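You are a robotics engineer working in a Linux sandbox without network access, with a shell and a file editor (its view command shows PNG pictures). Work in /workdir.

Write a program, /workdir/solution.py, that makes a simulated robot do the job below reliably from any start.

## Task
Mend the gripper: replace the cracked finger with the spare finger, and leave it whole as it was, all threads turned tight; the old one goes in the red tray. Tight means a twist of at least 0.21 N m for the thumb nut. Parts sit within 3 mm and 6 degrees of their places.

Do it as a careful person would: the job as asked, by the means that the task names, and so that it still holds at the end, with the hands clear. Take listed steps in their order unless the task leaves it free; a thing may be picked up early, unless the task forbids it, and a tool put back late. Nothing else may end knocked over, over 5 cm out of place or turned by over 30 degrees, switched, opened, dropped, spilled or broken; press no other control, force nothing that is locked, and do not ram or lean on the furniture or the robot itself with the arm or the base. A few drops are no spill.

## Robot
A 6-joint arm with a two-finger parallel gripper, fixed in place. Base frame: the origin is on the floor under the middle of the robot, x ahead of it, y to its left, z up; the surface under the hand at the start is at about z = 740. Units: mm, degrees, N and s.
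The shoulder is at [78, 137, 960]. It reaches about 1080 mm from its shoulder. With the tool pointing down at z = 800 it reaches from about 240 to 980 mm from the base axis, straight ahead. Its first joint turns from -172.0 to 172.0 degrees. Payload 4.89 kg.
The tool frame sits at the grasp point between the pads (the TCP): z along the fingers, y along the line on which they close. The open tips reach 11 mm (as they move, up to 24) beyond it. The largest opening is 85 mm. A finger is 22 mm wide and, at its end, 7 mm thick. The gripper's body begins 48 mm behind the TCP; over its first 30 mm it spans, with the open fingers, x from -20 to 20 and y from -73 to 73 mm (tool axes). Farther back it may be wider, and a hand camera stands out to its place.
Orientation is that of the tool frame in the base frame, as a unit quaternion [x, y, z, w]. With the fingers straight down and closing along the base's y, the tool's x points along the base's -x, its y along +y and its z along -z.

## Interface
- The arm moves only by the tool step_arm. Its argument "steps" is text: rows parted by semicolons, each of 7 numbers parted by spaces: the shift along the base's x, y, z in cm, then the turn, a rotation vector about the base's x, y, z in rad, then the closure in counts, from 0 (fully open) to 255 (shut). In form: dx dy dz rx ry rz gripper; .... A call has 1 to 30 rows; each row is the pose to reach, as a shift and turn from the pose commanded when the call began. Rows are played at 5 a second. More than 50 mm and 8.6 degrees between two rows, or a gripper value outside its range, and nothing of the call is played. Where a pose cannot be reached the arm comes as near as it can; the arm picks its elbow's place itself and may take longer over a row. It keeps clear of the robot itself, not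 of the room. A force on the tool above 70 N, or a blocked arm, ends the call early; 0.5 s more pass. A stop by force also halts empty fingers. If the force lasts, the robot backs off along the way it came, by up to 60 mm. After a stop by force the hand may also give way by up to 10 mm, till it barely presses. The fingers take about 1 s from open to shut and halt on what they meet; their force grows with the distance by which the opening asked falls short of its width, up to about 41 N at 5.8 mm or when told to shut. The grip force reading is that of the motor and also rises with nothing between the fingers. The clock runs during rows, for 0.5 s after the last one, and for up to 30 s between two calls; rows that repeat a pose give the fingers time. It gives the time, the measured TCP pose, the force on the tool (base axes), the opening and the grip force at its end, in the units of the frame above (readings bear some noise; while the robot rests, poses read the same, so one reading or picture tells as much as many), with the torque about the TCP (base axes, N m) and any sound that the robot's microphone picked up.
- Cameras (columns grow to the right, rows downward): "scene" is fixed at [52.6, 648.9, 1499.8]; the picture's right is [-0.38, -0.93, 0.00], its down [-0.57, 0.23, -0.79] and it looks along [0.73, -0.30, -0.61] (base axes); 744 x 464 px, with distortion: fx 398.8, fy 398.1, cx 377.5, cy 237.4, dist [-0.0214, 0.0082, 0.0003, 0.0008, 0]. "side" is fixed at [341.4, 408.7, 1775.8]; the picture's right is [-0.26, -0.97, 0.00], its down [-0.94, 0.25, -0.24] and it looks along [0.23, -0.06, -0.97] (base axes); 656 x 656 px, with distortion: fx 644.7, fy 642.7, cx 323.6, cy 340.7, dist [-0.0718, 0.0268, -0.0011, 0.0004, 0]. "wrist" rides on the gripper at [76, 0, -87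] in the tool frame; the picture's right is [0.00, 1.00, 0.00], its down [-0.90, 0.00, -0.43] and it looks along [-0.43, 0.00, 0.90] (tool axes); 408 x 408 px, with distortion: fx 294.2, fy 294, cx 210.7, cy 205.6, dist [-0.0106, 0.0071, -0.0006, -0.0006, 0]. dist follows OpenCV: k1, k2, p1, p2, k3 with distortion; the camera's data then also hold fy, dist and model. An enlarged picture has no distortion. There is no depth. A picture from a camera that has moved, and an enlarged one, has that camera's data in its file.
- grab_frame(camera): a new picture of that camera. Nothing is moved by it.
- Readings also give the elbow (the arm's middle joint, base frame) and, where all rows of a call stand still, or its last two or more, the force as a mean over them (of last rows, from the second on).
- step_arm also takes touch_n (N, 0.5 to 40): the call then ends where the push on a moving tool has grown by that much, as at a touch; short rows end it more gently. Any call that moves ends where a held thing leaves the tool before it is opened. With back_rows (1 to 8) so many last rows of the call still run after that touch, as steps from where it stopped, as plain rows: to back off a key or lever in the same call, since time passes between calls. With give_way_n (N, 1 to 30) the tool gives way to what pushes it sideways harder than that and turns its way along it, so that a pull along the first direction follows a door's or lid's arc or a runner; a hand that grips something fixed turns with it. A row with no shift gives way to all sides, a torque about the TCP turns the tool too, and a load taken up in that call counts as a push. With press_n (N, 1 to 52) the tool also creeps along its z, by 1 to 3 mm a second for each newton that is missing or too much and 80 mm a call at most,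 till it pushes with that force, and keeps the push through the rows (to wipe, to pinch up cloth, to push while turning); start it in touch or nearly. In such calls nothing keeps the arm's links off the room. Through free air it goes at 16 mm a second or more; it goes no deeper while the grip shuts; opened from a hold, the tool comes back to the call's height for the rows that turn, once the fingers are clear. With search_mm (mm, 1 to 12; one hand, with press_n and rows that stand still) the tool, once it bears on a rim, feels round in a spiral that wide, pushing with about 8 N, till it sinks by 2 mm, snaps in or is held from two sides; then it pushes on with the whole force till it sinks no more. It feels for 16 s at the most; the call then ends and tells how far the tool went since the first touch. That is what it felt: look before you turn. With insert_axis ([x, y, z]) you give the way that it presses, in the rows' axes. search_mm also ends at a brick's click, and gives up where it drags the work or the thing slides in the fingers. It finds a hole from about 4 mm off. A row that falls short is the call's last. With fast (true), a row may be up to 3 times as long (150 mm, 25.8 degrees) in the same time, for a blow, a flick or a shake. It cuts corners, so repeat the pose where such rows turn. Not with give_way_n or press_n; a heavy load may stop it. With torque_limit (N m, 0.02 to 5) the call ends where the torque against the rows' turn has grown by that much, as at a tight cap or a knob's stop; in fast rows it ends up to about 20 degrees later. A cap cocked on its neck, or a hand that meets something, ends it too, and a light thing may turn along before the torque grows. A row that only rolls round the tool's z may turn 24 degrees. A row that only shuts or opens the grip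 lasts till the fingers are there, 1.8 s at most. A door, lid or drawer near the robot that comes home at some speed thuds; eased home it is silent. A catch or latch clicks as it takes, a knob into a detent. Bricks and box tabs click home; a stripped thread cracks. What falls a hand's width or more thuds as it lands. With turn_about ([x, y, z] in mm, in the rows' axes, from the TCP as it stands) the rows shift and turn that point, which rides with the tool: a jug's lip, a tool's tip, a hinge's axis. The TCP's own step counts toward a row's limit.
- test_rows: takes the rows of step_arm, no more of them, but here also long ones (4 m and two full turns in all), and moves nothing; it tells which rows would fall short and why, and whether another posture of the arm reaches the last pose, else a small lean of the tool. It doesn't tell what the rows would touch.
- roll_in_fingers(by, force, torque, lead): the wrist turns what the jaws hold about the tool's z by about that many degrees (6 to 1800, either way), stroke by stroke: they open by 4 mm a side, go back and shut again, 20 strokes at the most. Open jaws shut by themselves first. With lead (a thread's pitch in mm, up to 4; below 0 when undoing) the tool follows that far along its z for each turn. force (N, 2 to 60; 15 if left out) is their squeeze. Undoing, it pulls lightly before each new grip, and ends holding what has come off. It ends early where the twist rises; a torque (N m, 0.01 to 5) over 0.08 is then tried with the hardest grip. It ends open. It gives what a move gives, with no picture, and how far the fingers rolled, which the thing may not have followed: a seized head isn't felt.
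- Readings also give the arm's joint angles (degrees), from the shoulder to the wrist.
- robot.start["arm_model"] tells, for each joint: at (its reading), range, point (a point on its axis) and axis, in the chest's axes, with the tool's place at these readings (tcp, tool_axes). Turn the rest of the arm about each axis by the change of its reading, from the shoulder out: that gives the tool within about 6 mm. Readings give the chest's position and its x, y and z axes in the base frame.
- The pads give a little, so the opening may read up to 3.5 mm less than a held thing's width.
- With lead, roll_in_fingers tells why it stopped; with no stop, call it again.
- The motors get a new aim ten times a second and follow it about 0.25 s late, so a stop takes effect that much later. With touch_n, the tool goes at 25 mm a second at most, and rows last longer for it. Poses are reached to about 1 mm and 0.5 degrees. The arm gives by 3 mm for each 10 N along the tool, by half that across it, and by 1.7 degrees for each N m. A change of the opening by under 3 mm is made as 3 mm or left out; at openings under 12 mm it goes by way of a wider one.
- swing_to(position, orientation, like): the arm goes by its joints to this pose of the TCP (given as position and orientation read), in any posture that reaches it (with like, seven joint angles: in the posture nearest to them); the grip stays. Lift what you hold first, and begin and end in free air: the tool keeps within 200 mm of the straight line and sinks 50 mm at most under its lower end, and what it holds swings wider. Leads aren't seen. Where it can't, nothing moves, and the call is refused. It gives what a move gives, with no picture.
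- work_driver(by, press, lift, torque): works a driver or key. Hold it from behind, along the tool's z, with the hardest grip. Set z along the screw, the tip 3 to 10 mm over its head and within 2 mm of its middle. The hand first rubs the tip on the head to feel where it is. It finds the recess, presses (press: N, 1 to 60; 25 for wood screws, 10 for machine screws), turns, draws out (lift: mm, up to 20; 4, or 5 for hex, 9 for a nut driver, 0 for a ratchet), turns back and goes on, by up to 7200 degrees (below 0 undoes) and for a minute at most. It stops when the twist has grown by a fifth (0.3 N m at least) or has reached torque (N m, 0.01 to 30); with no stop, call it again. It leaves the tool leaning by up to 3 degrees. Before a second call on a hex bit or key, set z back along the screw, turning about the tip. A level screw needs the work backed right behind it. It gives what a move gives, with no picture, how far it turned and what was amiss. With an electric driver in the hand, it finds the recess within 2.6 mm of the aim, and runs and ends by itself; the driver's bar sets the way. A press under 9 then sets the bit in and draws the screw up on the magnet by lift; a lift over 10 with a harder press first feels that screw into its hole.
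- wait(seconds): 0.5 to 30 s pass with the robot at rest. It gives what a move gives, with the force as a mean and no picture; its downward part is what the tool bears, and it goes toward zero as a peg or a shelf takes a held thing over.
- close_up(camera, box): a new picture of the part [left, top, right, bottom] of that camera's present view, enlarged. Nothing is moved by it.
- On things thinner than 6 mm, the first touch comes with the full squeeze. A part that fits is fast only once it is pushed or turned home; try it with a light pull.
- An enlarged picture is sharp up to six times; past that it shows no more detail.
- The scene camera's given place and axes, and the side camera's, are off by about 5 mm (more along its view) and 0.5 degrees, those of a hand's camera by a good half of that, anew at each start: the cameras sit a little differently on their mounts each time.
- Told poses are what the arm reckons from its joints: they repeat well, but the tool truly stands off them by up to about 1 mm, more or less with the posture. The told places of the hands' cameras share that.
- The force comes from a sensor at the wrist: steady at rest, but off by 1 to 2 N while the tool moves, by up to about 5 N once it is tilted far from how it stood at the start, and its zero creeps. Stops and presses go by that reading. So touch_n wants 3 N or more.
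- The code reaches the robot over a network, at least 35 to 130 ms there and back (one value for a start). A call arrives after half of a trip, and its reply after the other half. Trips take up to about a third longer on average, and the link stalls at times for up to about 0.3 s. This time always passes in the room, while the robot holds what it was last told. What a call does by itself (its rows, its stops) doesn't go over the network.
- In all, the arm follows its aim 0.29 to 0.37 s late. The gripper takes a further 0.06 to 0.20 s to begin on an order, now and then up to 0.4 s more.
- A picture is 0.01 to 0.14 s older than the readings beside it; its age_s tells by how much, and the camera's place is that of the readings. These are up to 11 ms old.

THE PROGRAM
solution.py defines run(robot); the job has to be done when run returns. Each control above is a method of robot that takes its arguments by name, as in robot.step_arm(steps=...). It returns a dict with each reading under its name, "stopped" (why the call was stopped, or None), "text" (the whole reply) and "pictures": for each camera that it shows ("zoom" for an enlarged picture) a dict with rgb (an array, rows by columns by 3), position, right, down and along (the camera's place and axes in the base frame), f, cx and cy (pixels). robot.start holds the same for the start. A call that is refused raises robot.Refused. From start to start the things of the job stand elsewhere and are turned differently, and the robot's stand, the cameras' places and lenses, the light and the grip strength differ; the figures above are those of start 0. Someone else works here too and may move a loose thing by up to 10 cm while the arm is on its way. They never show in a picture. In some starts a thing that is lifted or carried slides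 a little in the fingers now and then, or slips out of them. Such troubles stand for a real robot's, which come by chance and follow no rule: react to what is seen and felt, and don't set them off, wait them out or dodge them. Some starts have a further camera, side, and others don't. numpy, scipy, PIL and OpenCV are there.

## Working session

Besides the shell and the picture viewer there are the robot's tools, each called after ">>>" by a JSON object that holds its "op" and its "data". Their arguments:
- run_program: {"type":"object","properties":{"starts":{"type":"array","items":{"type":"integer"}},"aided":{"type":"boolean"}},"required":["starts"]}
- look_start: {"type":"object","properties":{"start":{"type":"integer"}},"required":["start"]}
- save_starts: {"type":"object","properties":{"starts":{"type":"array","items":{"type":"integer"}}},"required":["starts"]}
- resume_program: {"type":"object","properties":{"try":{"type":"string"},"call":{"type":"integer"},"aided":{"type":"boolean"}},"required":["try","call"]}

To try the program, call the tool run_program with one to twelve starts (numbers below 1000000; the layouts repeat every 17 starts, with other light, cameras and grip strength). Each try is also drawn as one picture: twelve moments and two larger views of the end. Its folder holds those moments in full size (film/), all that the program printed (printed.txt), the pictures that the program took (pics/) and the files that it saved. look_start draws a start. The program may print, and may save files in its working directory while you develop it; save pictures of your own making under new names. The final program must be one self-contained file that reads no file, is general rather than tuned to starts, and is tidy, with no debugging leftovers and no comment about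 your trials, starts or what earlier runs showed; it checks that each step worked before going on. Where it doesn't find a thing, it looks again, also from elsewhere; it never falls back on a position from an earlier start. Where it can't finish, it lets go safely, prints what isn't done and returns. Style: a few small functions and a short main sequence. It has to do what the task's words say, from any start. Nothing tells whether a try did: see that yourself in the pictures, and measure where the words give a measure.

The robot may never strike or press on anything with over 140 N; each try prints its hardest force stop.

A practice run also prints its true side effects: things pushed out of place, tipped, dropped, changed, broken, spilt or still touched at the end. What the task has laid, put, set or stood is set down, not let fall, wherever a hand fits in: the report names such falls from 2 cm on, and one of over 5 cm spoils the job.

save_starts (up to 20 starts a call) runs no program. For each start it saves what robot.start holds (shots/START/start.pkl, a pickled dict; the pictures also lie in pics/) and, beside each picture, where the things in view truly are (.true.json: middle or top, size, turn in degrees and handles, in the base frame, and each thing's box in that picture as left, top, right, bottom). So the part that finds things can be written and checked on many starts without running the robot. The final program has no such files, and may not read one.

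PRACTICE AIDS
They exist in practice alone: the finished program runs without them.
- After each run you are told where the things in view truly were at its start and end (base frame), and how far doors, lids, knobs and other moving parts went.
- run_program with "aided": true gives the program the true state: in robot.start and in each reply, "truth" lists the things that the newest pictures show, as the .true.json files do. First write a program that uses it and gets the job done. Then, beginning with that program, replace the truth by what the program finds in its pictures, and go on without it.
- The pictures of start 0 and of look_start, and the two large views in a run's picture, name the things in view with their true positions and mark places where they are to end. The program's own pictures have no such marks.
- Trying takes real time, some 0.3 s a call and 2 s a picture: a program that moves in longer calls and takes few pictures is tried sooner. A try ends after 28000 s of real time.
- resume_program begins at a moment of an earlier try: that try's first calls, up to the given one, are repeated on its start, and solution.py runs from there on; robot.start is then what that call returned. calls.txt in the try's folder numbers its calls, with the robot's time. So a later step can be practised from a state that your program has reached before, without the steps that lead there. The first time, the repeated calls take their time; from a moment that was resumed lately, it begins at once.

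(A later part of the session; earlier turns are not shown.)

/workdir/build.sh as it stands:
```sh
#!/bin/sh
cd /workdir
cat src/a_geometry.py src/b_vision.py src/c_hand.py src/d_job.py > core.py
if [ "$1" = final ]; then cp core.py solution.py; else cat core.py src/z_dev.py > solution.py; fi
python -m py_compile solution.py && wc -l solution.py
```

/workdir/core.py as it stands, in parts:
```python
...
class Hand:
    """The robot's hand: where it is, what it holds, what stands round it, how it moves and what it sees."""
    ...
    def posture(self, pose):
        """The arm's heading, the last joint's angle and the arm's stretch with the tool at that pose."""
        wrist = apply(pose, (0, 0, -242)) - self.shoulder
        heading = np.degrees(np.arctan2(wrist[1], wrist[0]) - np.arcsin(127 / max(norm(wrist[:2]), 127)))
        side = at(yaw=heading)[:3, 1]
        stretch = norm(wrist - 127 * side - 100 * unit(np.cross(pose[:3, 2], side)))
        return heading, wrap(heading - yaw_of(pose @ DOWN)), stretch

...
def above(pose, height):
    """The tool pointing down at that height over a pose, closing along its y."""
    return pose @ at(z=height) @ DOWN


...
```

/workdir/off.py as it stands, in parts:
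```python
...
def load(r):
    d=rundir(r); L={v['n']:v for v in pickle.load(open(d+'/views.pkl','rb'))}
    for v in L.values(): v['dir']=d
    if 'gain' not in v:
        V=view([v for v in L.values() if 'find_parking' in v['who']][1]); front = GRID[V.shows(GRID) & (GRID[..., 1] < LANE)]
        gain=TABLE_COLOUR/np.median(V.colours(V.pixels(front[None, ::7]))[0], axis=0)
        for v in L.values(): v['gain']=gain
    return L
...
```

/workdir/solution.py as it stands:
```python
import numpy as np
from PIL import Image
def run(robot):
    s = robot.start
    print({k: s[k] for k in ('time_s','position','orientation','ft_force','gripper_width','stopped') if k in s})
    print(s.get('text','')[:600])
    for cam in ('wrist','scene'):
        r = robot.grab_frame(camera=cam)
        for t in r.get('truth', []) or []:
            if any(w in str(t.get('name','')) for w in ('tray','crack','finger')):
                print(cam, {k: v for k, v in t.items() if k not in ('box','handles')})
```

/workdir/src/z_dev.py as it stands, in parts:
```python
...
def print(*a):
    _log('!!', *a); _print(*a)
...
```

```bash
cd /workdir && cat runs/048_start7024/printed.txt | head -30 | cut -c1-400; ls runs/048_start7024/pics | tail
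```

```text
{'time_s': 463.8, 'position': [608.8, 722.8, 816.8], 'orientation': [-0.686, 0.728, 0.005, 0.0], 'ft_force': [-5.5, -0.1, 18.3], 'gripper_width': 14.0, 'stopped': None}
time_s: 463.8
position: [608.8, 722.8, 816.8]
orientation: [-0.686, 0.728, 0.005, 0.0]
ft_force: [-5.5, -0.1, 18.3]
moment: [-0.03, 0.21, -0.04]
gripper_width: 14.0
grasp_force: 26.7
joint angles: [44.2, 73.0, 0.0, 20.8, 93.8, 89.5, -42.5]
elbow: [347.1, 288.0, 1084.0]
joints allow a turn about the tool's z of: [210.0, -130.0]
chest position: [-0.2, -0.4, 960.0]
chest axes: [[1.0, 0.0, 0.0005], [0.0, 1.0, 0.0004], [-0.0005, -0.0004, 1.0]]
wrist {'name': 'blue finger', 'centre': [640.0, 580.0, 820.0], 'size': [42.0, 26.0, 56.0], 'yaw': -90.0, 'tilt': 0, 'foot_top_z': [792.0, 848.0]}
wrist {'name': 'blue finger', 'centre': [640.0, 515.0, 820.0], 'size': [42.0, 26.0, 56.0], 'yaw': -90.0, 'tilt': 0, 'foot_top_z': [792.0, 848.0]}
wrist {'name': 'blue finger', 'centre': [640.0, 450.0, 820.0], 'size': [42.0, 26.0, 56.0], 'yaw': -90.0, 'tilt': 0, 'foot_top_z': [792.0, 848.0]}
wrist {'name': 'spare finger', 'centre': [569.0, 235.0, 772.0], 'size': [42.0, 26.0, 56.0], 'yaw': -98.0, 'tilt': 0, 'foot_top_z': [744.0, 800.0]}
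wrist {'name': 'blue finger', 'centre': [640.0, 320.0, 820.0], 'size': [42.0, 26.0, 56.0], 'yaw': -90.0, 'tilt': 0, 'foot_top_z': [792.0, 848.0]}
wrist {'name': 'cracked finger', 'centre': [608.0, 721.0, 774.0], 'size': [42.0, 26.0, 56.0], 'yaw': -93.0, 'tilt': 36, 'foot_top_z': [739.0, 809.0]}
wrist {'name': 'red tray', 'top': [631.0, 795.0, 744.0], 'size': [120.0, 100.0], 'yaw': 74.0}
wrist {'name': 'red tray', 'centre': [631.0, 795.0, 750.0], 'size': [130.0, 110.0, 20.0], 'yaw': 74.0, 'tilt': 0, 'foot_top_z': [740.0, 760.0]}
scene {'name': 'blue finger', 'centre': [640.0, 580.0, 820.0], 'size': [42.0, 26.0, 56.0], 'yaw': -90.0, 'tilt': 0, 'foot_top_z': [792.0, 848.0]}
scene {'name': 'blue finger', 'centre': [640.0, 515.0, 820.0], 'size': [42.0, 26.0, 56.0], 'yaw': -90.0, 'tilt': 0, 'foot_top_z': [792.0, 848.0]}
scene {'name': 'blue finger', 'centre': [640.0, 450.0, 820.0], 'size': [42.0, 26.0, 56.0], 'yaw': -90.0, 'tilt': 0, 'foot_top_z': [792.0, 848.0]}
scene {'name': 'spare finger', 'centre': [569.0, 235.0, 772.0], 'size': [42.0, 26.0, 56.0], 'yaw': -98.0, 'tilt': 0, 'foot_top_z': [744.0, 800.0]}
scene {'name': 'blue finger', 'centre': [640.0, 320.0, 820.0], 'size': [42.0, 26.0, 56.0], 'yaw': -90.0, 'tilt': 0, 'foot_top_z': [792.0, 848.0]}
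scene {'name': 'cracked finger', 'centre': [608.0, 721.0, 774.0], 'size': [42.0, 26.0, 56.0], 'yaw': -93.0, 'tilt': 36, 'foot_top_z': [739.0, 809.0]}
scene {'name': 'red tray', 'top': [631.0, 795.0, 744.0], 'size': [120.0, 100.0], 'yaw': 74.0}
scene {'name': 'red tray', 'centre': [631.0, 795.0, 750.0], 'size': [130.0, 110.0, 20.0], 'yaw': 74.0, 'tilt': 0, 'foot_top_z': [740.0, 760.0]}
169_wrist.json
169_wrist.png
170_scene.json
170_scene.png
```

>>> {"op": "resume_program", "data": {"try": "047_start7024", "call": 131, "aided": true}}

```text
start 7024: the program ran to its end; ended at 462 s after 2 calls; force stops 0; side effects: finger cracked is still touched; picture: runs/049_start7024/film.png
truly, at the start (base frame, mm): blue finger middle [640.0, 580.0, 820.0], turned -90.0 degrees; blue finger middle [640.0, 515.0, 820.0], turned -90.0 degrees; blue finger middle [640.0, 450.0, 820.0], turned -90.0 degrees; spare finger middle [569.0, 235.0, 772.0], turned -98.0 degrees; blue finger middle [640.0, 320.0, 820.0], turned -90.0 degrees; keeper plate middle [640.0, 450.0, 809.0], turned -90.0 degrees; thumb nut middle [640.0, 628.0, 815.0], turned -90.0 degrees; thumb nut middle [640.0, 272.0, 815.0], turned -90.0 degrees; cracked finger middle [640.0, 385.0, 820.0], turned -90.0 degrees; red tray top [610.0, 722.0, 744.0], turned 87.0 degrees; green tray middle [569.0, 235.0, 750.0], turned -98.0 degrees
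truly, at the end (base frame, mm): blue finger middle [640.0, 580.0, 820.0], turned -90.0 degrees; blue finger middle [640.0, 515.0, 820.0], turned -90.0 degrees; blue finger middle [640.0, 450.0, 820.0], turned -90.0 degrees; spare finger middle [569.0, 235.0, 772.0], turned -98.0 degrees; blue finger middle [640.0, 320.0, 820.0], turned -90.0 degrees; keeper plate middle [380.0, 450.0, 747.0], turned -90.0 degrees; thumb nut middle [474.0, 560.0, 749.0], turned -69.0 degrees; thumb nut middle [474.0, 339.0, 749.0], turned -68.0 degrees; cracked finger middle [570.0, 659.0, 783.0], turned -93.0 degrees; red tray top [611.0, 727.0, 744.0], turned 85.0 degrees; red tray middle [611.0, 727.0, 750.0], turned 85.0 degrees; leaflet middle [857.0, 457.0, 873.0], turned -96.0 degrees; green tray middle [569.0, 235.0, 750.0], turned -98.0 degrees
entre': [640.0, 580.0, 820.0], 'size': [42.0, 26.0, 56.0], 'yaw': -90.0, 'tilt': 0, 'foot_top_z': [792.0, 848.0]}
wrist {'name': 'blue finger', 'centre': [640.0, 515.0, 820.0], 'size': [42.0, 26.0, 56.0], 'yaw': -90.0, 'tilt': 0, 'foot_top_z': [792.0, 848.0]}
wrist {'name': 'blue finger', 'centre': [640.0, 450.0, 820.0], 'size': [42.0, 26.0, 56.0], 'yaw': -90.0, 'tilt': 0, 'foot_top_z': [792.0, 848.0]}
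wrist {'name': 'spare finger', 'centre': [569.0, 235.0, 772.0], 'size': [42.0, 26.0, 56.0], 'yaw': -98.0, 'tilt': 0, 'foot_top_z': [744.0, 800.0]}
wrist {'name': 'blue finger', 'centre': [640.0, 320.0, 820.0], 'size': [42.0, 26.0, 56.0], 'yaw': -90.0, 'tilt': 0, 'foot_top_z': [792.0, 848.0]}
wrist {'name': 'cracked finger', 'centre': [570.0, 659.0, 783.0], 'size': [42.0, 26.0, 56.0], 'yaw': -93.0, 'tilt': 36, 'foot_top_z': [748.0, 818.0]}
wrist {'name': 'red tray', 'top': [611.0, 727.0, 744.0], 'size': [120.0, 100.0], 'yaw': 85.0}
wrist {'name': 'red tray', 'centre': [611.0, 727.0, 750.0], 'size': [130.0, 110.0, 20.0], 'yaw': 85.0, 'tilt': 0, 'foot_top_z': [740.0, 760.0]}
wrist {'name': 'green tray', 'centre': [569.0, 235.0, 750.0], 'size': [130.0, 110.0, 20.0], 'yaw': -98.0, 'tilt': 0, 'foot_top_z': [740.0, 760.0]}
scene {'name': 'blue finger', 'centre': [640.0, 580.0, 820.0], 'size': [42.0, 26.0, 56.0], 'yaw': -90.0, 'tilt': 0, 'foot_top_z': [792.0, 848.0]}
scene {'name': 'blue finger', 'centre': [640.0, 515.0, 820.0], 'size': [42.0, 26.0, 56.0], 'yaw': -90.0, 'tilt': 0, 'foot_top_z': [792.0, 848.0]}
scene {'name': 'blue finger', 'centre': [640.0, 450.0, 820.0], 'size': [42.0, 26.0, 56.0], 'yaw': -90.0, 'tilt': 0, 'foot_top_z': [792.0, 848.0]}
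scene {'name': 'spare finger', 'centre': [569.0, 235.0, 772.0], 'size': [42.0, 26.0, 56.0], 'yaw': -98.0, 'tilt': 0, 'foot_top_z': [744.0, 800.0]}
scene {'name': 'blue finger', 'centre': [640.0, 320.0, 820.0], 'size': [42.0, 26.0, 56.0], 'yaw': -90.0, 'tilt': 0, 'foot_top_z': [792.0, 848.0]}
scene {'name': 'cracked finger', 'centre': [570.0, 659.0, 783.0], 'size': [42.0, 26.0, 56.0], 'yaw': -93.0, 'tilt': 36, 'foot_top_z': [748.0, 818.0]}
scene {'name': 'red tray', 'top': [611.0, 727.0, 744.0], 'size': [120.0, 100.0], 'yaw': 85.0}
scene {'name': 'red tray', 'centre': [611.0, 727.0, 750.0], 'size': [130.0, 110.0, 20.0], 'yaw': 85.0, 'tilt': 0, 'foot_top_z': [740.0, 760.0]}
scene {'name': 'green tray', 'centre': [569.0, 235.0, 750.0], 'size': [130.0, 110.0, 20.0], 'yaw': -98.0, 'tilt': 0, 'foot_top_z': [740.0, 760.0]}
```

```bash
cd /workdir && cp old/v46/solution.py solution.py 2>/dev/null || ./build.sh final; head -8 runs/049_start7024/printed.txt | cut -c1-300; ls runs/049_start7024/pics | tail -4; cat src/a_geometry.py
```

```text
{'time_s': 461.5, 'position': [570.1, 660.9, 825.9], 'orientation': [-0.689, 0.725, 0.001, 0.0], 'ft_force': [-0.3, -0.9, -0.9], 'gripper_width': 14.0, 'stopped': None}
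time_s: 461.5
position: [570.1, 660.9, 825.9]
orientation: [-0.689, 0.725, 0.001, 0.0]
ft_force: [-0.3, -0.9, -0.9]
moment: [0.1, -0.06, -0.01]
gripper_width: 14.0
grasp_force: 26.6
168_wrist.json
168_wrist.png
169_scene.json
169_scene.png
"""Mend the gripper on the bench: swap its cracked finger for the spare one.

Poses are 4 x 4 matrices, in mm and degrees. Once the gripper's rail is found they are all
given in its frame: origin on the table under its middle, x along it, y away from the robot.
"""
from collections import namedtuple
from contextlib import suppress
from functools import cached_property, lru_cache
from itertools import pairwise, product

import cv2
import numpy as np
from numpy.linalg import inv, norm
from scipy.ndimage import gaussian_filter, label, maximum_filter1d
from scipy.spatial import ConvexHull
from scipy.spatial.transform import Rotation

TABLE = 740                       # height of the table in the base frame
TABLE_COLOUR = (165, 148, 113)    # its colour in a well balanced picture
SLOTS = (-130, -65, 0, 65, 130)   # the fingers' places along the rail
STUDS = (-178, 178)               # the nuts' places along the rail
FINGER_SEAT, PLATE_SEAT, NUT_SEAT, TRAY_FLOOR = 52, 62, 66, 4
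THREAD = 7.8                      # a nut's travel on its stud
CLEAR = 150                       # at this height the empty hand passes over all the parts
LOW, MARGIN = 28, 12              # a carried part's least height, and its least distance from things
LANE = -70                        # long moves run along this line, in front of the rail
GAPE = 13                         # the jaws open this much wider than the part
NUT_HOLD = 27                     # the TCP's height over the base of a nut that it turns
UPRIGHT = 20                      # a part that leans more than this has fallen over
SWING = 56                        # the hand may turn this far either way beside a finger
LEAD = 1.25 * 2 * SWING / 360     # a nut's travel in one such stroke
TIGHT = 0.36                      # N m, the twist that the nuts are given
DOWN = np.diag([-1.0, 1.0, -1.0, 1.0])


class Trouble(Exception):
    """A step can't be completed."""


class Setback(Trouble):
    """A step went wrong, but can be tried again."""


# ---------------------------------------------------------------- geometry

def frame(shift=(0, 0, 0), turn=(0, 0, 0)):
    """The pose with that place and that rotation vector."""
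    pose = np.eye(4)
    pose[:3, :3] = Rotation.from_rotvec(turn, degrees=True).as_matrix()
    pose[:3, 3] = shift
    return pose


def at(x=0, y=0, z=0, yaw=0):
    return frame((x, y, z), (0, 0, yaw))


def pitched(angle):
    return frame(turn=(0, angle, 0))


def turn_of(pose):
    return Rotation.from_matrix(pose[:3, :3]).as_rotvec(degrees=True)


def yaw_of(pose):
    return np.degrees(np.arctan2(pose[1, 0], pose[0, 0]))


def tilt_of(pose):
    return np.degrees(np.arccos(np.clip(pose[2, 2], -1, 1)))


def wrap(angle):
    return (angle + 180) % 360 - 180


def apply(pose, points):
    return np.asarray(points, float) @ pose[:3, :3].T + pose[:3, 3]


def unit(vectors):
    return vectors / np.maximum(norm(vectors, axis=-1, keepdims=True), 1e-9)


def box(xs, ys, zs):
    return list(product(xs, ys, zs))


def disc(radius, zs, x=0):
    angles = np.linspace(0, 2 * np.pi, 40, endpoint=False)
    return [(x + radius * np.cos(a), radius * np.sin(a), z) for a in angles for z in zs]


class Body:
    """A union of convex solids, each given by the planes of its faces."""

    def __init__(self, planes=()):
        self.planes = list(planes)

    def __add__(self, other):
        return Body(self.planes + other.planes)

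    def placed(self, pose):
        return Body(planes @ inv(pose) for planes in self.planes)

    def distance(self, points):
        """About how far each point lies outside the body; below zero inside."""
        return np.min([(points @ p[:, :3].T + p[:, 3]).max(-1) for p in self.planes], axis=0)

    def hides(self, eye, points, limit=0.995):
        """Whether the body meets the line of sight to each point, before that share of the way."""
        hidden = np.zeros(points.shape[:-1], bool)
        for planes in self.planes:
            slope = (points - eye) @ planes[:, :3].T + 1e-9
            share = -(planes[:, :3] @ eye + planes[:, 3]) / slope
            enter = np.where(slope < 0, share, 0).max(-1)
            hidden |= enter < np.where(slope > 0, share, limit).min(-1).clip(max=limit)
        return hidden


class Shape(Body):
    """A body that is given by the corners of its solids, with points along its edges."""

    def __init__(self, solids, spacing=1.5):
        super().__init__()
        edges = []
        for corners in map(np.array, solids):
            hull = ConvexHull(corners)
            self.planes.append(np.unique(hull.equations.round(6), axis=0))
            normals = hull.equations[:, :3]
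            for (face, corner), other in np.ndenumerate(hull.neighbors):
                if other > face and normals[face] @ normals[other] < 0.9999:
                    a, b = corners[np.delete(hull.simplices[face], corner)]
                    count = max(1, round(norm(b - a) / spacing))
                    edges += [(a + (b - a) * (k + 0.5) / count, unit(b - a), normals[face], normals[other])
                              for k in range(count)]
        edges = np.array(edges).transpose(1, 0, 2)
        points, _, left, right = edges
        seam = np.minimum(self.distance(points + 0.05 * left - 0.02 * right),
                          self.distance(points + 0.05 * right - 0.02 * left)) < 0
        self.points, self.tangents, self.left, self.right = edges[:, ~seam]

    def bottom(self, pose):
        return apply(pose, self.points)[:, 2].min()

    def edges(self, eye, creases):
        """Points on the outline as seen from the eye, and the way outward at each."""
        sight = self.points - eye
        outward = unit(np.cross(self.tangents, sight))
        outward *= np.where((outward * (self.left + self.right)).sum(1) < 0, -1, 1)[:, None]
        seen = ((sight * self.left).sum(1) > 0) != ((sight * self.right).sum(1) > 0)
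        seen[seen] = ~self.hides(eye, (self.points + 0.3 * outward)[seen], np.inf)
        if creases:
            seen |= ((self.left * self.right).sum(1) < 0.5) & ~self.hides(eye, self.points)
        return self.points[seen], outward[seen]


def nut_solids(x=0):
    """The knob, the collar, and the bore as a core that just stands out, so that its rims count as edges."""
    return [disc(14.78, (6, 18), x), disc(9, (0, 7), x), disc(4.3, (-0.05, 18.05), x)]


def finger_solids():
    horns = [box((2.5 * s, 17 * s), (-7, 7), (33,)) + box((9.5 * s, 17 * s), (-7, 7), (50,))
             + box((12 * s, 13.6 * s), (-3.9, 3.9), (56,)) for s in (-1, 1)]
    return [box((-21, 21), (-13, 13), (0, 9.7)), box((-17, 17), (-7, 7), (9.7, 33))] + horns


def plate_solids():
    holes = sorted([(x, 4.7, 4.7) for x in STUDS] + [(x, 18.5, 8.6) for x in SLOTS])
    ends = [-200] + [x + s * length for x, length, _ in holes for s in (-1, 1)] + [200]
    bars = [box(span, (-21, 21), (0, 4)) for span in zip(ends[::2], ends[1::2])]
    sides = [box((x - length, x + length), (s * width, s * 21), (0, 4))
             for x, length, width in holes for s in (-1, 1)]
    return bars + sides + [box((-149, 149), (21 * s, 23.85 * s), (0, 14)) for s in (-1, 1)]


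def rail_solids():
    studs = [box((x - 4, x + 4), (-4, 4), (36, 81)) for x in STUDS]
    return [box((-200, 200), (-22, 22), (36, PLATE_SEAT - 1))] + studs


def tray_solids():
    return [wall for s in (-1, 1) for wall in (box((-65, 65), (52 * s, 55 * s), (0, 20)),
                                               box((62 * s, 65 * s), (-55, 55), (0, 20)))]


def tip_length(opening):
    """How far the finger tips stand out beyond the TCP at that opening."""
    return np.sqrt(57.15 ** 2 - (opening / 2 - 6.2) ** 2) - 33.15


@lru_cache(maxsize=None)
def hand_shape(opening):
    """The robot's own gripper and wrist camera, in the tool's frame."""
    half, tip = opening / 2, tip_length(opening)
    pads = [box((-11, 11), (s * half, s * (half + 7)), (tip, tip - 10)) for s in (-1, 1)]
    links = [pad[1::2] + box((-19, 19), (s * half, s * (half + 33)), (-48,)) for s, pad in zip((-1, 1), pads)]
    palm, camera = box((-20, 20), (-half - 33, half + 33), (-48, -78)), box((20, 105), (-25, 25), (-68, -130))
    return Shape([*pads, *links, palm, camera], 5)


BOTH_NUTS = Shape(nut_solids(STUDS[0]) + nut_solids(STUDS[1]))
LEAFLET = Shape([box((-240, 240), (85, 400), (0,)) + box((-240, 240), (200, 400), (270,))], 100)
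```

```bash
cd /workdir && sed -n 1,60p src/b_vision.py && ls shots | head -60 | tr '\n' ' ' && ls shots/3 shots/3/pics && python3 -c "
import json,glob
f=sorted(glob.glob('shots/3/**/*.true.json',recursive=True)); print(f)
print(json.load(open(f[0])))" | cut -c1-1500
```

```text
# ---------------------------------------------------------------- seeing

def contrast(a, b):
    return (a - b) / (a + b + 30)


def ramp(values, low, high):
    return np.clip((values - low) / (high - low), 0, 1)


def blue(r, g, b):
    return ramp(contrast(b, r), 0.2, 0.34)


def brass(r, g, b):
    return ramp(contrast(g, b), 0.15, 0.25) * ramp(contrast(r, g), -0.08, 0)


def red(r, g, b):
    return ramp(contrast(r, g), 0.22, 0.34) * ramp(contrast(g, b), 0.3, 0.2)


def green(r, g, b):
    return ramp(contrast(g, r), 0.1, 0.2) * ramp(contrast(g, b), 0, 0.1)


def grey(r, g, b):
    return ramp(contrast(g, b), 0.075, 0.045) * ramp(contrast(b, r), 0.3, 0.2) * ramp(abs(contrast(r, g)), 0.25, 0.17)


def dark(r, g, b):
    return grey(r, g, b) * ramp(r, 110, 80)


def bare(r, g, b):
    r0, g0, b0 = TABLE_COLOUR
    tint = np.hypot(contrast(r, g) - contrast(r0, g0), contrast(g, b) - contrast(g0, b0))
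    return (tint < 0.05) & (abs(contrast(g, g0)) < 0.22)


# middle: the height at which the part is gripped; slides: how far beside that it can be gripped, too;
# rests: the pitch and spin of each way in which it can lie
Part = namedtuple("Part", "name shape tone middle slides rests", defaults=(None, 0, (), ()))
NUTS = [Part(f"{side} thumb nut", Shape(nut_solids()), brass, 12, (-6, 0, 6),
             ((0, 0), (46, 0), (90, 0), (134, 0), (180, 0))) for side in ("left", "right")]
PLATE = Part("keeper plate", Shape(plate_solids(), 3), dark, 7, SLOTS, ((0, 0), (180, 0)))
SPARE = Part("spare finger", Shape(finger_solids()), blue, 27, (-12, 0, 12),
             ((0, 0), (20, 0), (25, 90), (96, 0), (98, 90)))
CRACKED = SPARE._replace(name="cracked finger", tone=grey)
RED_TRAY = Part("red tray", Shape(tray_solids(), 100), red)
GREEN_TRAY = RED_TRAY._replace(name="green tray", tone=green)
STAND = [Part("rail", Shape(rail_solids(), 100), grey), Part("hub", Shape([disc(50, (0, 36))], 100), brass),
         Part("foot", Shape([box((-90, 90), (-60, 60), (0, 10))], 100))]

GRID = np.dstack(np.meshgrid(np.arange(-480, 481, 2.0), np.arange(-400, 281, 2.0), [0.0]))


def camera_of(picture):
0 1 10 1005 1008 1018 11 12 13 14 15 16 17 18 19 2 20 21 22 23 24 25 26 27 28 29 3 30 31 32 33 4 5 5000 5001 5002 5003 5004 5005 5006 5007 5008 5009 5010 5011 5012 5013 5014 5015 5016 6 7 8 9 900001 900002 900003 shots/3:
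pics
start.pkl

shots/3/pics:
000_scene.json
000_scene.png
000_scene.true.json
000_side.json
000_side.png
000_side.true.json
000_wrist.json
000_wrist.png
000_wrist.true.json
['shots/3/pics/000_scene.true.json', 'shots/3/pics/000_side.true.json', 'shots/3/pics/000_wrist.true.json']
{'time_s': 0.0, 'things': [{'name': 'blue finger', 'centre': [640.0, 580.0, 820.0], 'size': [42.0, 26.0, 56.0], 'yaw': -90.0, 'tilt': 0, 'foot_top_z': [792.0, 848.0], 'box': [412, 360, 428, 377]}, {'name': 'blue finger', 'centre': [640.0, 515.0, 820.0], 'size': [42.0, 26.0, 56.0], 'yaw': -90.0, 'tilt': 0, 'foot_top_z': [792.0, 848.0], 'box': [439, 362, 456, 378]}, {'name': 'blue finger', 'centre': [640.0, 450.0, 820.0], 'size': [42.0, 26.0, 56.0], 'yaw': -90.0, 'tilt': 0, 'foot_top_z': [792.0, 848.0], 'box': [465, 362, 483, 379]}, {'name': 'spare finger', 'centre': [569.0, 235.0, 772.0], 'size': [42.0, 26.0, 56.0], 'yaw': -98.0, 'tilt': 0, 'foot_top_z': [744.0, 800.0], 'box': [558, 405, 583, 430]}, {'name': 'blue finger', 'centre': [640.0, 320.0, 820.0], 'size': [42.0, 26.0, 56.0], 'yaw': -90.0, 'tilt': 0, 'foot_top_z': [792.0, 848.0], 'box': [519, 365, 539, 382]}, {'name': 'keeper plate', 'centre': [640.0, 450.0, 809.0], 'size': [400.0, 48.0, 14.0], 'yaw': -90.0, 'tilt': 0, 'foot_top_z': [802.0, 816.0], 'box': [391, 363, 560, 389]}, {'name': 'thumb nut', 'centre': [640.0, 628.0, 815.0], 'size': [30.0, 30.0, 18.0], 'yaw': -90.0, 'tilt': 0, 'foot_top_z': [806.0, 824.0], 'box': [394, 363, 406, 377]}, {'name': 'thumb nut', 'centre': [640.0, 272.0, 815.0], 'size': [30.0, 30.0, 18.0], 'yaw': -90.0, 'tilt': 0, 'foot_top_z': [806.0, 824.0], 'box': [541, 370, 556, 383]}, {'name': 'cracked finger', 'centre': [640.0, 385.0, 820.0], 'size': [42.0, 26.0, 56.0], 'yaw': -90.0, 'tilt': 0, '
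```

```bash
cd /workdir && cat > e41.py <<'EOF'
import json, glob, pickle, numpy as np, solution as S
from types import SimpleNamespace
for n in range(17):
    start = pickle.load(open(f'shots/{n}/start.pkl','rb'))
    things = {}
    for f in sorted(glob.glob(f'shots/{n}/pics/*.true.json')):
        for t in json.load(open(f))['things']:
            if 'centre' in t: things[t['name']] = t
    h = S.Hand(SimpleNamespace(start=start))
    out = []
    for name, zs in (('red tray', (73, 101, 113)), ('green tray', (73, 113)), ('cracked finger', (130, 158))):
        if name not in things: out.append(name+' ?'); continue
        c = things[name]['centre']
        out.append(name + ' ' + ' '.join(f"{h.posture(S.above(S.at(c[0], c[1], 0, things[name]['yaw']), z))[2]:.0f}" for z in zs))
    print(n, ' | '.join(out))
EOF
OMP_NUM_THREADS=1 python3 e41.py
```

```text
0 red tray ? | green tray 426 437 | cracked finger 555 563
1 red tray 571 576 579 | green tray ? | cracked finger 597 605
2 red tray ? | green tray 375 387 | cracked finger 535 544
3 red tray ? | green tray 456 466 | cracked finger 604 611
4 red tray ? | green tray ? | cracked finger 555 563
5 red tray ? | green tray 512 521 | cracked finger 665 672
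6 red tray ? | green tray ? | cracked finger 578 586
7 red tray 699 703 705 | green tray ? | cracked finger 645 653
8 red tray ? | green tray ? | cracked finger 753 759
9 red tray ? | green tray 469 479 | cracked finger 645 652
10 red tray ? | green tray 501 510 | cracked finger 581 589
11 red tray 612 617 619 | green tray 609 616 | cracked finger 518 527
12 red tray ? | green tray 523 532 | cracked finger 644 652
13 red tray ? | green tray ? | cracked finger 561 569
14 red tray ? | green tray ? | cracked finger 518 527
15 red tray ? | green tray ? | cracked finger 535 544
16 red tray ? | green tray 379 391 | cracked finger 535 544
```

```bash
cd /workdir && cat src/z_dev.py && ls runs | grep -E '^04[2-5]' | tr '\n' ' ' && head -40 runs/045_start3005/log.txt 2>/dev/null | cut -c1-220; cat off.py | head -40
```

```text
# ---- development logger (not part of the final program)
from builtins import print as _print
import pickle as _pk, time as _tm, traceback as _tb, sys as _sys
np.set_printoptions(precision=2, suppress=True, linewidth=220)
_LOG = open('log.txt', 'w'); _VIEWS = []; _T0 = _tm.time(); _H = [None]; _CALLS = []; _REPLAY = None
def _log(*a):
    _print(*a, file=_LOG); _LOG.flush()
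def _p(T):
    return 'None' if T is None else '[%.2f %.2f %.2f | yaw %.2f zx %.2f zy %.2f]' % (*T[:3, 3], yaw_of(T), np.degrees(np.arcsin(T[0, 2])), np.degrees(np.arcsin(T[1, 2])))
def _who(n=2):
    f = _sys._getframe(n); names = []
    while f and len(names) < 3:
        if not f.f_code.co_name.startswith(('_', '<')): names.append(f.f_code.co_name)
        f = f.f_back
    return '/'.join(reversed(names))
class _Robot:
    def __init__(s, r): s.r = r; s.n = 0; s.Refused = r.Refused; s.truth = None; s.old = []; s.start = r.start
    def replay(s, path, n):
        calls = _pk.load(open(path, 'rb')); s.start = calls[0]; s.old = calls[1:n + 1]
    def __getattr__(s, k):
        def _call(**kw):
            s.n += 1
            h = _H[0]
            if s.n <= len(s.old):
                ok, r = s.old[s.n - 1]; assert ok == k, (s.n, ok, k)
            else: r = getattr(s.r, k)(**kw)
            _CALLS.append((k, r))
            if k == 'step_arm':
                T = inv(h.origin) @ frame(r['position'], Rotation.from_quat(r['orientation']).as_rotvec(degrees=True))
                extra = [l for l in r['text'].split('\n') if any(w in l for w in ('sound', 'heard', 'short', 'thud', 'click'))]
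                _log('%d t%.0f %s r%d %s %s F%s M%s w%.1f g%.0f %s %s' % (s.n, r['time_s'], _who(), kw['steps'].count(';') + 1, {a: b for a, b in kw.items() if a != 'steps'} or '', _p(T @ DOWN), r['ft_force'], r['moment'], r['gripper_width'], r['grasp_force'], 'STOP ' + str(r['stopped']) if r['stopped'] else '', extra or ''))
            elif k == 'swing_to': _log('%d swing_to' % s.n, r['joint angles'], r['stopped'])
            elif 'pictures' in r:
                t = r.get('truth'); s.truth = t['things'] if isinstance(t, dict) else t
                pic = list(r['pictures'].values())[0]
                _VIEWS.append(dict(n=s.n, who=_who(), pic={a: b for a, b in pic.items() if a != 'rgb'}, origin=h.origin, mount=h.mount, tool=h.pose, width=h.reading['gripper_width'], truth=s.truth, gain=h.gain, places={p.name: q for p, q in h.places.items()}))
                cv2.imwrite('x_%03d.png' % s.n, pic['rgb'][:, :, ::-1])
                _log('%d %s %s' % (s.n, k, _who()))
            return r
        return _call
_init = Hand.__init__
def _hand_init(s, robot):
    _H[0] = s; _init(s, robot)
Hand.__init__ = _hand_init
def _truth(name, near):
    h = _H[0]; out = []
    for t in h.robot.truth or []:
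        if t['name'] in name:
            c = apply(inv(h.origin), t['centre']); out.append((norm(c - near), 'truth centre %s yaw %.0f tilt %s z %s' % (c, wrap(t['yaw'] - yaw_of(h.origin)), t['tilt'], np.subtract(t['foot_top_z'], TABLE))))
    return min(out)[1] if out else ''
_best_fit = best_fit
def best_fit(part, guesses, views, slack=(8, 8, 8, 8, 8, 10), *a, **k):
    t = _tm.time(); pose = _best_fit(part, guesses, views, slack, *a, **k)
    _VIEWS[-1].setdefault('fits', []).append(dict(part=part.name, guesses=guesses, slack=slack, pose=pose, views=len(views)))
    _log('    fit %s %s tilt %.0f agree %s (%.1fs) %s' % (part.name, _p(pose), -1 if pose is None else tilt_of(pose), np.array([view.agreement(part.shape, part.tone, guesses[0] if pose is None else pose) for view in views]), _tm.time() - t, _truth(part.name, guesses[0][:3, 3])))
    return pose
def _traced(name):
    f = globals()[name]
    def _g(*a, **k):
        _log('>> %s %s real %.0f' % (name, [x.name if hasattr(x, 'name') else _p(x) if getattr(x, 'shape', 0) == (4, 4) else 'plain %s w%d %s' % (x.plain, x.width, _p(x.tool @ DOWN)) if isinstance(x, Grip) else '' for x in a[1:]], _tm.time() - _T0))
        r = f(*a, **k)
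        _log('<< %s %s' % (name, _p(_H[0].held @ DOWN) if name == 'grasp' else _p(r) if isinstance(r, np.ndarray) and r.shape == (4, 4) else r))
        if name == 'find_parking': _log('   ', [_p(q) for q in _H[0].parking.values()])
        if name == 'search': _log('    trays', [_p(_H[0].places.get(t)) for t in (RED_TRAY, GREEN_TRAY)])
        if name == 'calibrate': _log('   origin', _p(_H[0].origin), 'mount', _H[0].mount[:3, 3], turn_of(_H[0].mount))
        return r
    _g.__name__ = name; globals()[name] = _g
for _n in 'find_rail calibrate find_parking find_tray turn_over tray_place search grasp turn_up slide_of is_in_tray lower is_seated take_off discard put_on refit screw_on run_down tighten'.split():
    if _n in globals(): _traced(_n)
def print(*a):
    _log('!!', *a); _print(*a)
def _restore(r, d, n, lost):
    """State of an earlier try at call n, for resume_program."""
    now = r.start; r.start = _pk.load(open('/workdir/runs/%s/calls.pkl' % d, 'rb'))[0]
    v = [v for v in _pk.load(open('/workdir/runs/%s/views.pkl' % d, 'rb')) if v['n'] <= n][-1]
    h = Hand(r); h.reading = now; h.work_in(inv(h.origin) @ v['origin']); h.aim = h.pose; h.opening = now['gripper_width']
    h.mount, h.gain = v['mount'], v['gain']
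    known = {p.name: p for p in (*NUTS, PLATE, SPARE, CRACKED, RED_TRAY, GREEN_TRAY, *STAND)}
    h.places = {known.get(k, SPARE._replace(name=k)): q for k, q in v['places'].items()}
    h.places.update(dict.fromkeys(STAND, at()))
    h.seats = {nut: at(x, 0, NUT_SEAT, h.facing) for nut, x in zip(NUTS, STUDS)}
    h.seats.update({PLATE: at(0, 0, PLATE_SEAT, h.facing), CRACKED: at(65, 0, FINGER_SEAT, h.facing), SPARE: at(65, 0, FINGER_SEAT, h.facing)})
    h.seats.update({p: at(round(q[0, 3] / 65) * 65, 0, FINGER_SEAT, h.facing) for p, q in h.places.items() if p.name.startswith('finger')})
    h.places.pop(lost, None); h.last_place = h.pose[:3, 3]
    return h
_run = run
def run(robot):
    r = _Robot(robot)
    if _REPLAY: r.replay(*_REPLAY)
    try:
        _run(r)
        if '_after' in globals(): _after(_H[0])
    except Exception: _log(_tb.format_exc()); _print(_tb.format_exc()[-200:])
    finally:
        _pk.dump(_VIEWS, open('views.pkl', 'wb')); _pk.dump([r.start] + _CALLS, open('calls.pkl', 'wb')); print('calls', r.n, 'sim', _H[0].reading['time_s'], 'real %.0f' % (_tm.time() - _T0))
042_start212 042_start213 042_start214 042_start215 042_start216 042_start217 042_start218 042_start219 042_start220 042_start221 042_start222 042_start223 043_start3000 043_start3001 043_start3002 043_start3003 043_start3004 043_start3005 043_start3006 043_start3007 043_start3008 043_start3009 043_start3010 043_start3011 044_start3010 045_start3012 045_start3013 045_start3014 045_start3015 045_start3016 045_start4406 045_start4407 045_start4408 045_start4409 045_start4410 045_start4411 045_start4412 from core import *
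import pickle,sys,time,glob
np.set_printoptions(precision=2,suppress=True,linewidth=200)
PARTS={p.name:p for p in (*NUTS,PLATE,SPARE,CRACKED,RED_TRAY,GREEN_TRAY,*STAND)}
def part_of(n): return PARTS.get(n,SPARE._replace(name=n))
def pp(T): return 'None' if T is None else '[%.2f %.2f %.2f | yaw %.2f zx %.2f zy %.2f]' % (*T[:3, 3], yaw_of(T), np.degrees(np.arcsin(T[0, 2])), np.degrees(np.arcsin(T[1, 2])))
def rundir(r): return glob.glob('runs/%03d_start%s'%(int(str(r).split(':')[0]),(str(r)+':*').split(':')[1]))[0]
def load(r):
    d=rundir(r); L={v['n']:v for v in pickle.load(open(d+'/views.pkl','rb'))}
    for v in L.values(): v['dir']=d
    if 'gain' not in v:
        V=view([v for v in L.values() if 'find_parking' in v['who']][1]); front = GRID[V.shows(GRID) & (GRID[..., 1] < LANE)]
        gain=TABLE_COLOUR/np.median(V.colours(V.pixels(front[None, ::7]))[0], axis=0)
        for v in L.values(): v['gain']=gain
    return L
def view(v,mount=None,origin=None,part=None):
    pic=dict(v['pic'],rgb=cv2.imread(v['dir']+'/x_%03d.png'%v['n'])[:,:,::-1].copy())
    o=v['origin'] if origin is None else origin
    tool=inv(o)@v['origin']@v['tool']; B=Body(hand_shape(v['width']).planes[:-1]).placed(tool)
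    A=Body()
    if part:
        P={part_of(n):q for n,q in {'rail':np.eye(4),'hub':np.eye(4),'foot':np.eye(4),**v['places']}.items() if n!=part.name}
        B=sum((p.shape.placed(q) for p,q in P.items()),B+LEAFLET); A=sum((p.shape.placed(q) for p,q in P.items() if p.tone is part.tone),A)
    V=View(pic,tool@(v['mount'] if mount is None else mount),v.get('gain',1),B,A); V.rgb=pic['rgb']; V.tool=tool; return V
def fit_of(L,n):
    ks=list(L); i=ks.index(n)
    for j in range(3):
        if i+j<len(ks):
            for f in L[ks[i+j]].get('fits',[]):
                if f['views']>j: return f
def views_of(L,n,f):
    ks=list(L); i=ks.index(n); return [view(L[k],part=part_of(f['part'])) for k in ks[i+1-f['views']:i+1]]
def truth_of(v,part,near):
    out=[]
    for t in v['truth'] or []:
        if t['name'] in part.name or (part is SPARE and 'spare' in t['name']):
            c=apply(inv(v['origin']),t['centre']); out.append((norm(c-near),c,t['tilt'],wrap(t['yaw']-yaw_of(v['origin']))))
    return min(out,key=lambda o:o[0]) if out else None
def draw(V,part,pose,label='',size=612):
    k=size/V.rgb.shape[0]; im=cv2.resize(V.rgb[:,:,::-1],(size,size),interpolation=cv2.INTER_CUBIC)
```

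```bash
cd /workdir && for d in runs/04[235]_*; do echo -n "$(basename $d) "; grep -m1 '    trays' $d/log.txt | cut -c1-140; done; grep -n "discard\|carry\|slide_of\|lower" runs/045_start3012/log.txt | sed -n 1,60p | cut -c1-200
```

```text
042_start212     trays ['None', '[266.80 25.42 0.00 | yaw 25.71 zx 0.00 zy 0.00]']
042_start213     trays ['None', '[305.40 -107.96 0.00 | yaw 5.71 zx 0.00 zy 0.00]']
042_start214     trays ['None', '[293.17 -25.39 0.00 | yaw 143.97 zx 0.00 zy 0.00]']
042_start215     trays ['[-217.53 -37.91 0.00 | yaw 156.80 zx 0.00 zy 0.00]', '[309.04 130.59 0.00 | yaw 29.36 zx 0.00 zy 0.00]']
042_start216     trays ['[-219.64 -74.15 0.00 | yaw 177.40 zx 0.00 zy 0.00]', '[223.90 -64.78 0.00 | yaw 37.48 zx 0.00 zy 0.00]']
042_start217     trays ['[-213.73 -15.99 0.00 | yaw 143.62 zx 0.00 zy 0.00]', '[203.35 -125.59 0.00 | yaw 30.96 zx 0.00 zy 0.00]']
042_start218     trays ['None', '[296.57 55.59 0.00 | yaw 6.84 zx 0.00 zy 0.00]']
042_start219     trays ['None', '[234.34 -115.28 0.00 | yaw 2.12 zx 0.00 zy 0.00]']
042_start220     trays ['None', '[265.50 -98.80 0.00 | yaw 154.36 zx 0.00 zy 0.00]']
042_start221     trays ['[-276.46 -3.86 0.00 | yaw 118.30 zx 0.00 zy 0.00]', '[307.56 -51.49 0.00 | yaw 145.01 zx 0.00 zy 0.00]']
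042_start222     trays ['None', '[335.85 40.93 0.00 | yaw 11.77 zx 0.00 zy 0.00]']
042_start223     trays ['None', '[259.20 -101.84 0.00 | yaw 159.15 zx 0.00 zy 0.00]']
043_start3000     trays ['None', '[268.03 26.21 0.00 | yaw 25.94 zx 0.00 zy 0.00]']
043_start3001     trays ['None', '[304.73 -107.90 0.00 | yaw 5.53 zx 0.00 zy 0.00]']
043_start3002     trays ['None', '[293.38 -25.73 0.00 | yaw 143.97 zx 0.00 zy 0.00]']
043_start3003     trays ['[-216.54 -38.40 0.00 | yaw 157.17 zx 0.00 zy 0.00]', '[308.79 129.26 0.00 | yaw 29.36 zx 0.00 zy 0.00]']
043_start3004     trays ['[-218.88 -77.35 0.00 | yaw 177.51 zx 0.00 zy 0.00]', '[223.92 -65.18 0.00 | yaw 38.00 zx 0.00 zy 0.00]']
043_start3005     trays ['None', '[202.16 -125.81 0.00 | yaw 31.22 zx 0.00 zy 0.00]']
043_start3006     trays ['None', '[296.14 55.23 0.00 | yaw 6.79 zx 0.00 zy 0.00]']
043_start3007     trays ['None', '[234.79 -116.01 0.00 | yaw 2.05 zx 0.00 zy 0.00]']
043_start3008     trays ['None', '[265.42 -98.27 0.00 | yaw 154.18 zx 0.00 zy 0.00]']
043_start3009     trays ['None', '[307.33 -51.53 0.00 | yaw 145.01 zx 0.00 zy 0.00]']
043_start3010     trays ['None', '[336.20 40.60 0.00 | yaw 11.63 zx 0.00 zy 0.00]']
043_start3011     trays ['None', '[258.87 -102.78 0.00 | yaw 158.63 zx 0.00 zy 0.00]']
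045_start3012     trays ['[-270.91 -30.86 0.00 | yaw 175.71 zx 0.00 zy 0.00]', '[214.28 -71.04 0.00 | yaw 171.87 zx 0.00 zy 0.00]']
045_start3013     trays ['[-192.43 -93.03 0.00 | yaw 4.09 zx 0.00 zy 0.00]', '[278.08 111.62 0.00 | yaw 146.31 zx 0.00 zy 0.00]']
045_start3014     trays ['None', '[286.69 -73.93 0.00 | yaw 5.71 zx 0.00 zy 0.00]']
045_start3015     trays ['None', '[167.54 -101.32 0.00 | yaw 158.75 zx 0.00 zy 0.00]']
045_start3016     trays ['[-154.15 -101.68 0.00 | yaw 51.34 zx 0.00 zy 0.00]', '[309.57 47.68 0.00 | yaw 150.64 zx 0.00 zy 0.00]']
045_start4406     trays ['[-270.84 -25.73 0.00 | yaw 175.91 zx 0.00 zy 0.00]', '[214.67 -70.59 0.00 | yaw 171.38 zx 0.00 zy 0.00]']
045_start4407     trays ['[-193.03 -95.95 0.00 | yaw 4.64 zx 0.00 zy 0.00]', '[276.60 111.16 0.00 | yaw 146.98 zx 0.00 zy 0.00]']
045_start4408     trays ['None', '[286.93 -73.79 0.00 | yaw 5.57 zx 0.00 zy 0.00]']
045_start4409     trays ['None', '[167.68 -101.10 0.00 | yaw 158.75 zx 0.00 zy 0.00]']
045_start4410     trays ['[-155.57 -100.65 0.00 | yaw 51.52 zx 0.00 zy 0.00]', '[308.70 48.06 0.00 | yaw 150.95 zx 0.00 zy 0.00]']
045_start4411     trays ['None', '[267.71 26.10 0.00 | yaw 25.46 zx 0.00 zy 0.00]']
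045_start4412     trays ['None', '[305.06 -108.05 0.00 | yaw 6.01 zx 0.00 zy 0.00]']
85:70 t234 set_down/carry/move r22  [-109.93 -165.51 55.70 | yaw 179.85 zx 0.16 zy -0.49] F[1.2, 0.9, -1.8] M[-0.13, 0.17, 0.02] w27.6 g31  
86:>> lower ['[-110.00 -166.00 0.00 | yaw 180.00 zx 0.00 zy 0.00]', ''] real 279
87:71 t235 lower/align/move r2  [-110.13 -166.21 54.90 | yaw 179.77 zx -0.08 zy 0.24] F[0.8, 0.5, -1.2] M[-0.07, 0.1, 0.0] w27.6 g30  
88:72 t236 lower/align/move r2  [-110.03 -166.11 54.80 | yaw -179.66 zx 0.40 zy 0.08] F[0.6, 0.8, -0.8] M[-0.11, 0.08, 0.0] w27.6 g31  
89:73 t239 set_down/lower/move r20 {'touch_n': 5} [-109.93 -166.61 27.60 | yaw -179.66 zx 0.40 zy 0.08] F[0.7, 0.9, 0.4] M[-0.11, 0.09, 0.0] w27.6 g30 STOP stopped in row 15: the force on the tool cha
90:<< lower 0.6000000000000298
123:102 t375 set_down/carry/move r21  [109.37 -166.16 56.20 | yaw -179.74 zx 0.32 zy 0.16] F[0.7, 0.2, -0.5] M[0.0, 0.08, 0.0] w27.6 g30  
124:>> lower ['[110.00 -166.00 0.00 | yaw 180.00 zx 0.00 zy 0.00]', ''] real 442
125:103 t376 lower/align/move r2  [109.67 -166.26 54.40 | yaw -179.58 zx 0.32 zy 0.16] F[0.9, -0.2, -0.4] M[0.05, 0.12, 0.0] w27.6 g30  
126:104 t378 lower/align/move r2  [110.77 -165.46 55.50 | yaw 179.77 zx -0.41 zy -0.08] F[0.4, 0.8, -0.8] M[-0.1, 0.05, 0.0] w27.6 g30  
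127:105 t381 set_down/lower/move r20 {'touch_n': 5} [110.77 -165.46 30.60 | yaw 179.77 zx -0.32 zy 0.00] F[0.2, 0.9, 0.9] M[-0.09, 0.02, 0.01] w27.6 g30 STOP stopped in row 13: the force on the tool c
128:<< lower 3.60000000000003
140:113 t405 set_down/carry/move r26  [-0.64 -259.73 52.00 | yaw -179.98 zx -0.08 zy 0.24] F[0.6, 0.9, -2.4] M[-0.1, 0.08, 0.0] w48.0 g35  
141:>> lower ['[0.00 -260.00 0.00 | yaw 180.00 zx 0.00 zy 0.00]', ''] real 470
142:114 t406 lower/align/move r2  [0.36 -260.13 52.10 | yaw -179.98 zx -0.08 zy 0.24] F[0.0, 0.7, -2.1] M[-0.07, -0.01, 0.0] w48.0 g35  
143:115 t408 lower/align/move r2  [0.36 -260.23 52.60 | yaw -179.90 zx 0.24 zy -0.41] F[0.5, 0.5, -2.5] M[-0.04, 0.07, 0.0] w48.0 g35  
144:116 t411 set_down/lower/move r20 {'touch_n': 5} [0.16 -259.93 24.60 | yaw -179.90 zx 0.24 zy -0.41] F[0.0, 0.6, -1.9] M[-0.07, -0.01, 0.0] w48.0 g35 STOP stopped in row 14: the force on the tool c
145:<< lower 0.44270306855627695
148:>> discard ['cracked finger'] real 477
171:132 t463 insert/carry/move r30  [-211.12 -69.69 86.70 | yaw 177.18 zx -0.01 zy -0.32] F[0.1, 0.4, 0.1] M[-0.03, -0.02, 0.0] w14.0 g37  
172:133 t466 insert/carry/move r8  [-271.78 -29.42 66.10 | yaw 176.77 zx -0.01 zy -0.32] F[-0.3, 0.4, -0.1] M[-0.06, -0.05, 0.0] w14.0 g38  
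173:>> slide_of [] real 557
174:134 close_up slide_of/close_look/look
176:<< slide_of [-0.   -0.    1.85]
177:>> lower ['[-272.04 -29.62 4.00 | yaw 176.42 zx 0.00 zy 0.00]', ''] real 560
178:135 t468 lower/align/move r2  [-271.88 -29.32 65.90 | yaw 176.21 zx 0.25 zy 0.23] F[-0.1, 0.5, 0.0] M[-0.06, -0.02, 0.0] w14.0 g38  
179:136 t469 lower/align/move r2  [-273.18 -29.72 66.50 | yaw 176.21 zx -0.41 zy -0.07] F[0.3, 0.4, 0.1] M[-0.04, 0.04, 0.0] w14.0 g38  
180:137 t473 insert/lower/move r17 {'touch_n': 5} [-273.18 -29.62 43.60 | yaw 176.21 zx -0.25 zy -0.07] F[0.5, 0.5, 0.6] M[0.0, 0.08, 0.02] w14.0 g37 STOP stopped in row 13: the force on the tool chan
181:<< lower -0.24769582238422316
182:138 t475 discard/release/move r6  [-272.58 -29.82 87.90 | yaw 176.21 zx -0.33 zy -0.15] F[-0.1, 0.4, -0.4] M[-0.04, -0.02, -0.01] w30.0 g0  
199:<< discard None
213:159 t531 insert/carry/move r22  [65.26 -0.20 128.70 | yaw -179.98 zx 0.24 zy -0.08] F[0.2, 0.5, -0.3] M[-0.09, 0.01, 0.01] w14.0 g36  
214:>> slide_of [] real 648
215:160 close_up slide_of/close_look/look
217:<< slide_of [-0. -0.  0.]
218:>> lower ['[65.00 0.00 52.00 | yaw 180.00 zx 0.00 zy 0.00]', ''] real 652
219:161 t533 lower/align/move r2  [64.56 0.30 127.60 | yaw -179.98 zx -0.16 zy 0.00] F[0.7, 0.6, -0.6] M[-0.08, 0.09, 0.01] w14.0 g36  
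220:162 t534 lower/align/move r2  [64.56 0.30 127.60 | yaw -179.98 zx -0.08 zy 0.08] F[0.7, 0.8, -0.6] M[-0.12, 0.08, 0.01] w14.0 g37  
221:163 t539 insert/lower/move r24 {'touch_n': 9} [64.66 0.30 90.80 | yaw -179.98 zx -0.16 zy 0.00] F[0.2, 1.5, 1.3] M[-0.13, -0.01, 0.01] w14.0 g36 STOP stopped in row 19: the force on the tool chang
222:<< lower 0.7999999999999545
299:>> slide_of [] real 779
300:216 grab_frame slide_of/close_look/look
302:<< slide_of [-0. -0.  0.]
303:217 t653 insert/carry/move r24  [-0.05 -0.83 146.90 | yaw 179.77 zx -0.00 zy 0.00] F[0.3, -0.4, -2.6] M[0.06, 0.03, 0.01] w48.0 g36  
304:>> slide_of [] real 803
305:218 grab_frame slide_of/close_look/look
307:<< slide_of [-0. -0.  0.]
308:>> lower ['[0.00 0.00 62.00 | yaw 180.00 zx 0.00 zy 0.00]', ''] real 808
309:219 t656 lower/align/move r2  [-0.34 0.67 147.30 | yaw -179.74 zx -0.00 zy 0.00] F[-0.3, 0.2, -2.4] M[-0.02, -0.05, 0.01] w48.0 g36  
310:220 t657 lower/align/move r2  [0.15 -0.43 146.70 | yaw 179.77 zx -0.00 zy 0.00] F[0.7, 0.5, -2.1] M[-0.06, 0.1, 0.01] w48.0 g35  
311:221 t664 insert/lower/move r30 {'touch_n': 9} [0.36 -0.03 85.90 | yaw 179.61 zx 0.24 zy -0.08] F[0.1, -0.3, 0.3] M[0.23, 0.02, 0.03] w48.0 g36 STOP stopped in row 29: the force on the tool changed
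312:<< lower -0.25729693144377563
339:239 t705 insert/carry/move r20  [-177.64 -0.03 119.00 | yaw 179.61 zx -0.16 zy 0.00] F[0.8, 0.4, -1.7] M[-0.04, 0.11, 0.0] w27.6 g37  
340:>> slide_of [] real 862
341:240 close_up slide_of/close_look/look
343:<< slide_of [-0. -0. -0.]
344:>> lower ['[-178.00 0.00 73.80 | yaw 180.00 zx 0.00 zy 0.00]', ''] real 864
345:241 t707 lower/align/move r2  [-178.05 -0.43 119.50 | yaw -179.90 zx -0.16 zy -0.00] F[-0.3, 0.7, -1.6] M[-0.1, -0.05, 0.01] w27.6 g37  
346:242 t708 lower/align/move r2  [-178.34 0.67 119.40 | yaw -179.90 zx 0.16 zy 0.16] F[0.9, 0.1, -0.8] M[0.0, 0.13, 0.01] w27.6 g37  
347:243 t711 insert/lower/move r16 {'touch_n': 5} [-177.84 0.37 99.10 | yaw -179.90 zx 0.08 zy 0.24] F[0.6, 0.0, 1.0] M[-0.01, 0.13, 0.01] w27.6 g37 STOP stopped in row 10: the force on the tool chang
```

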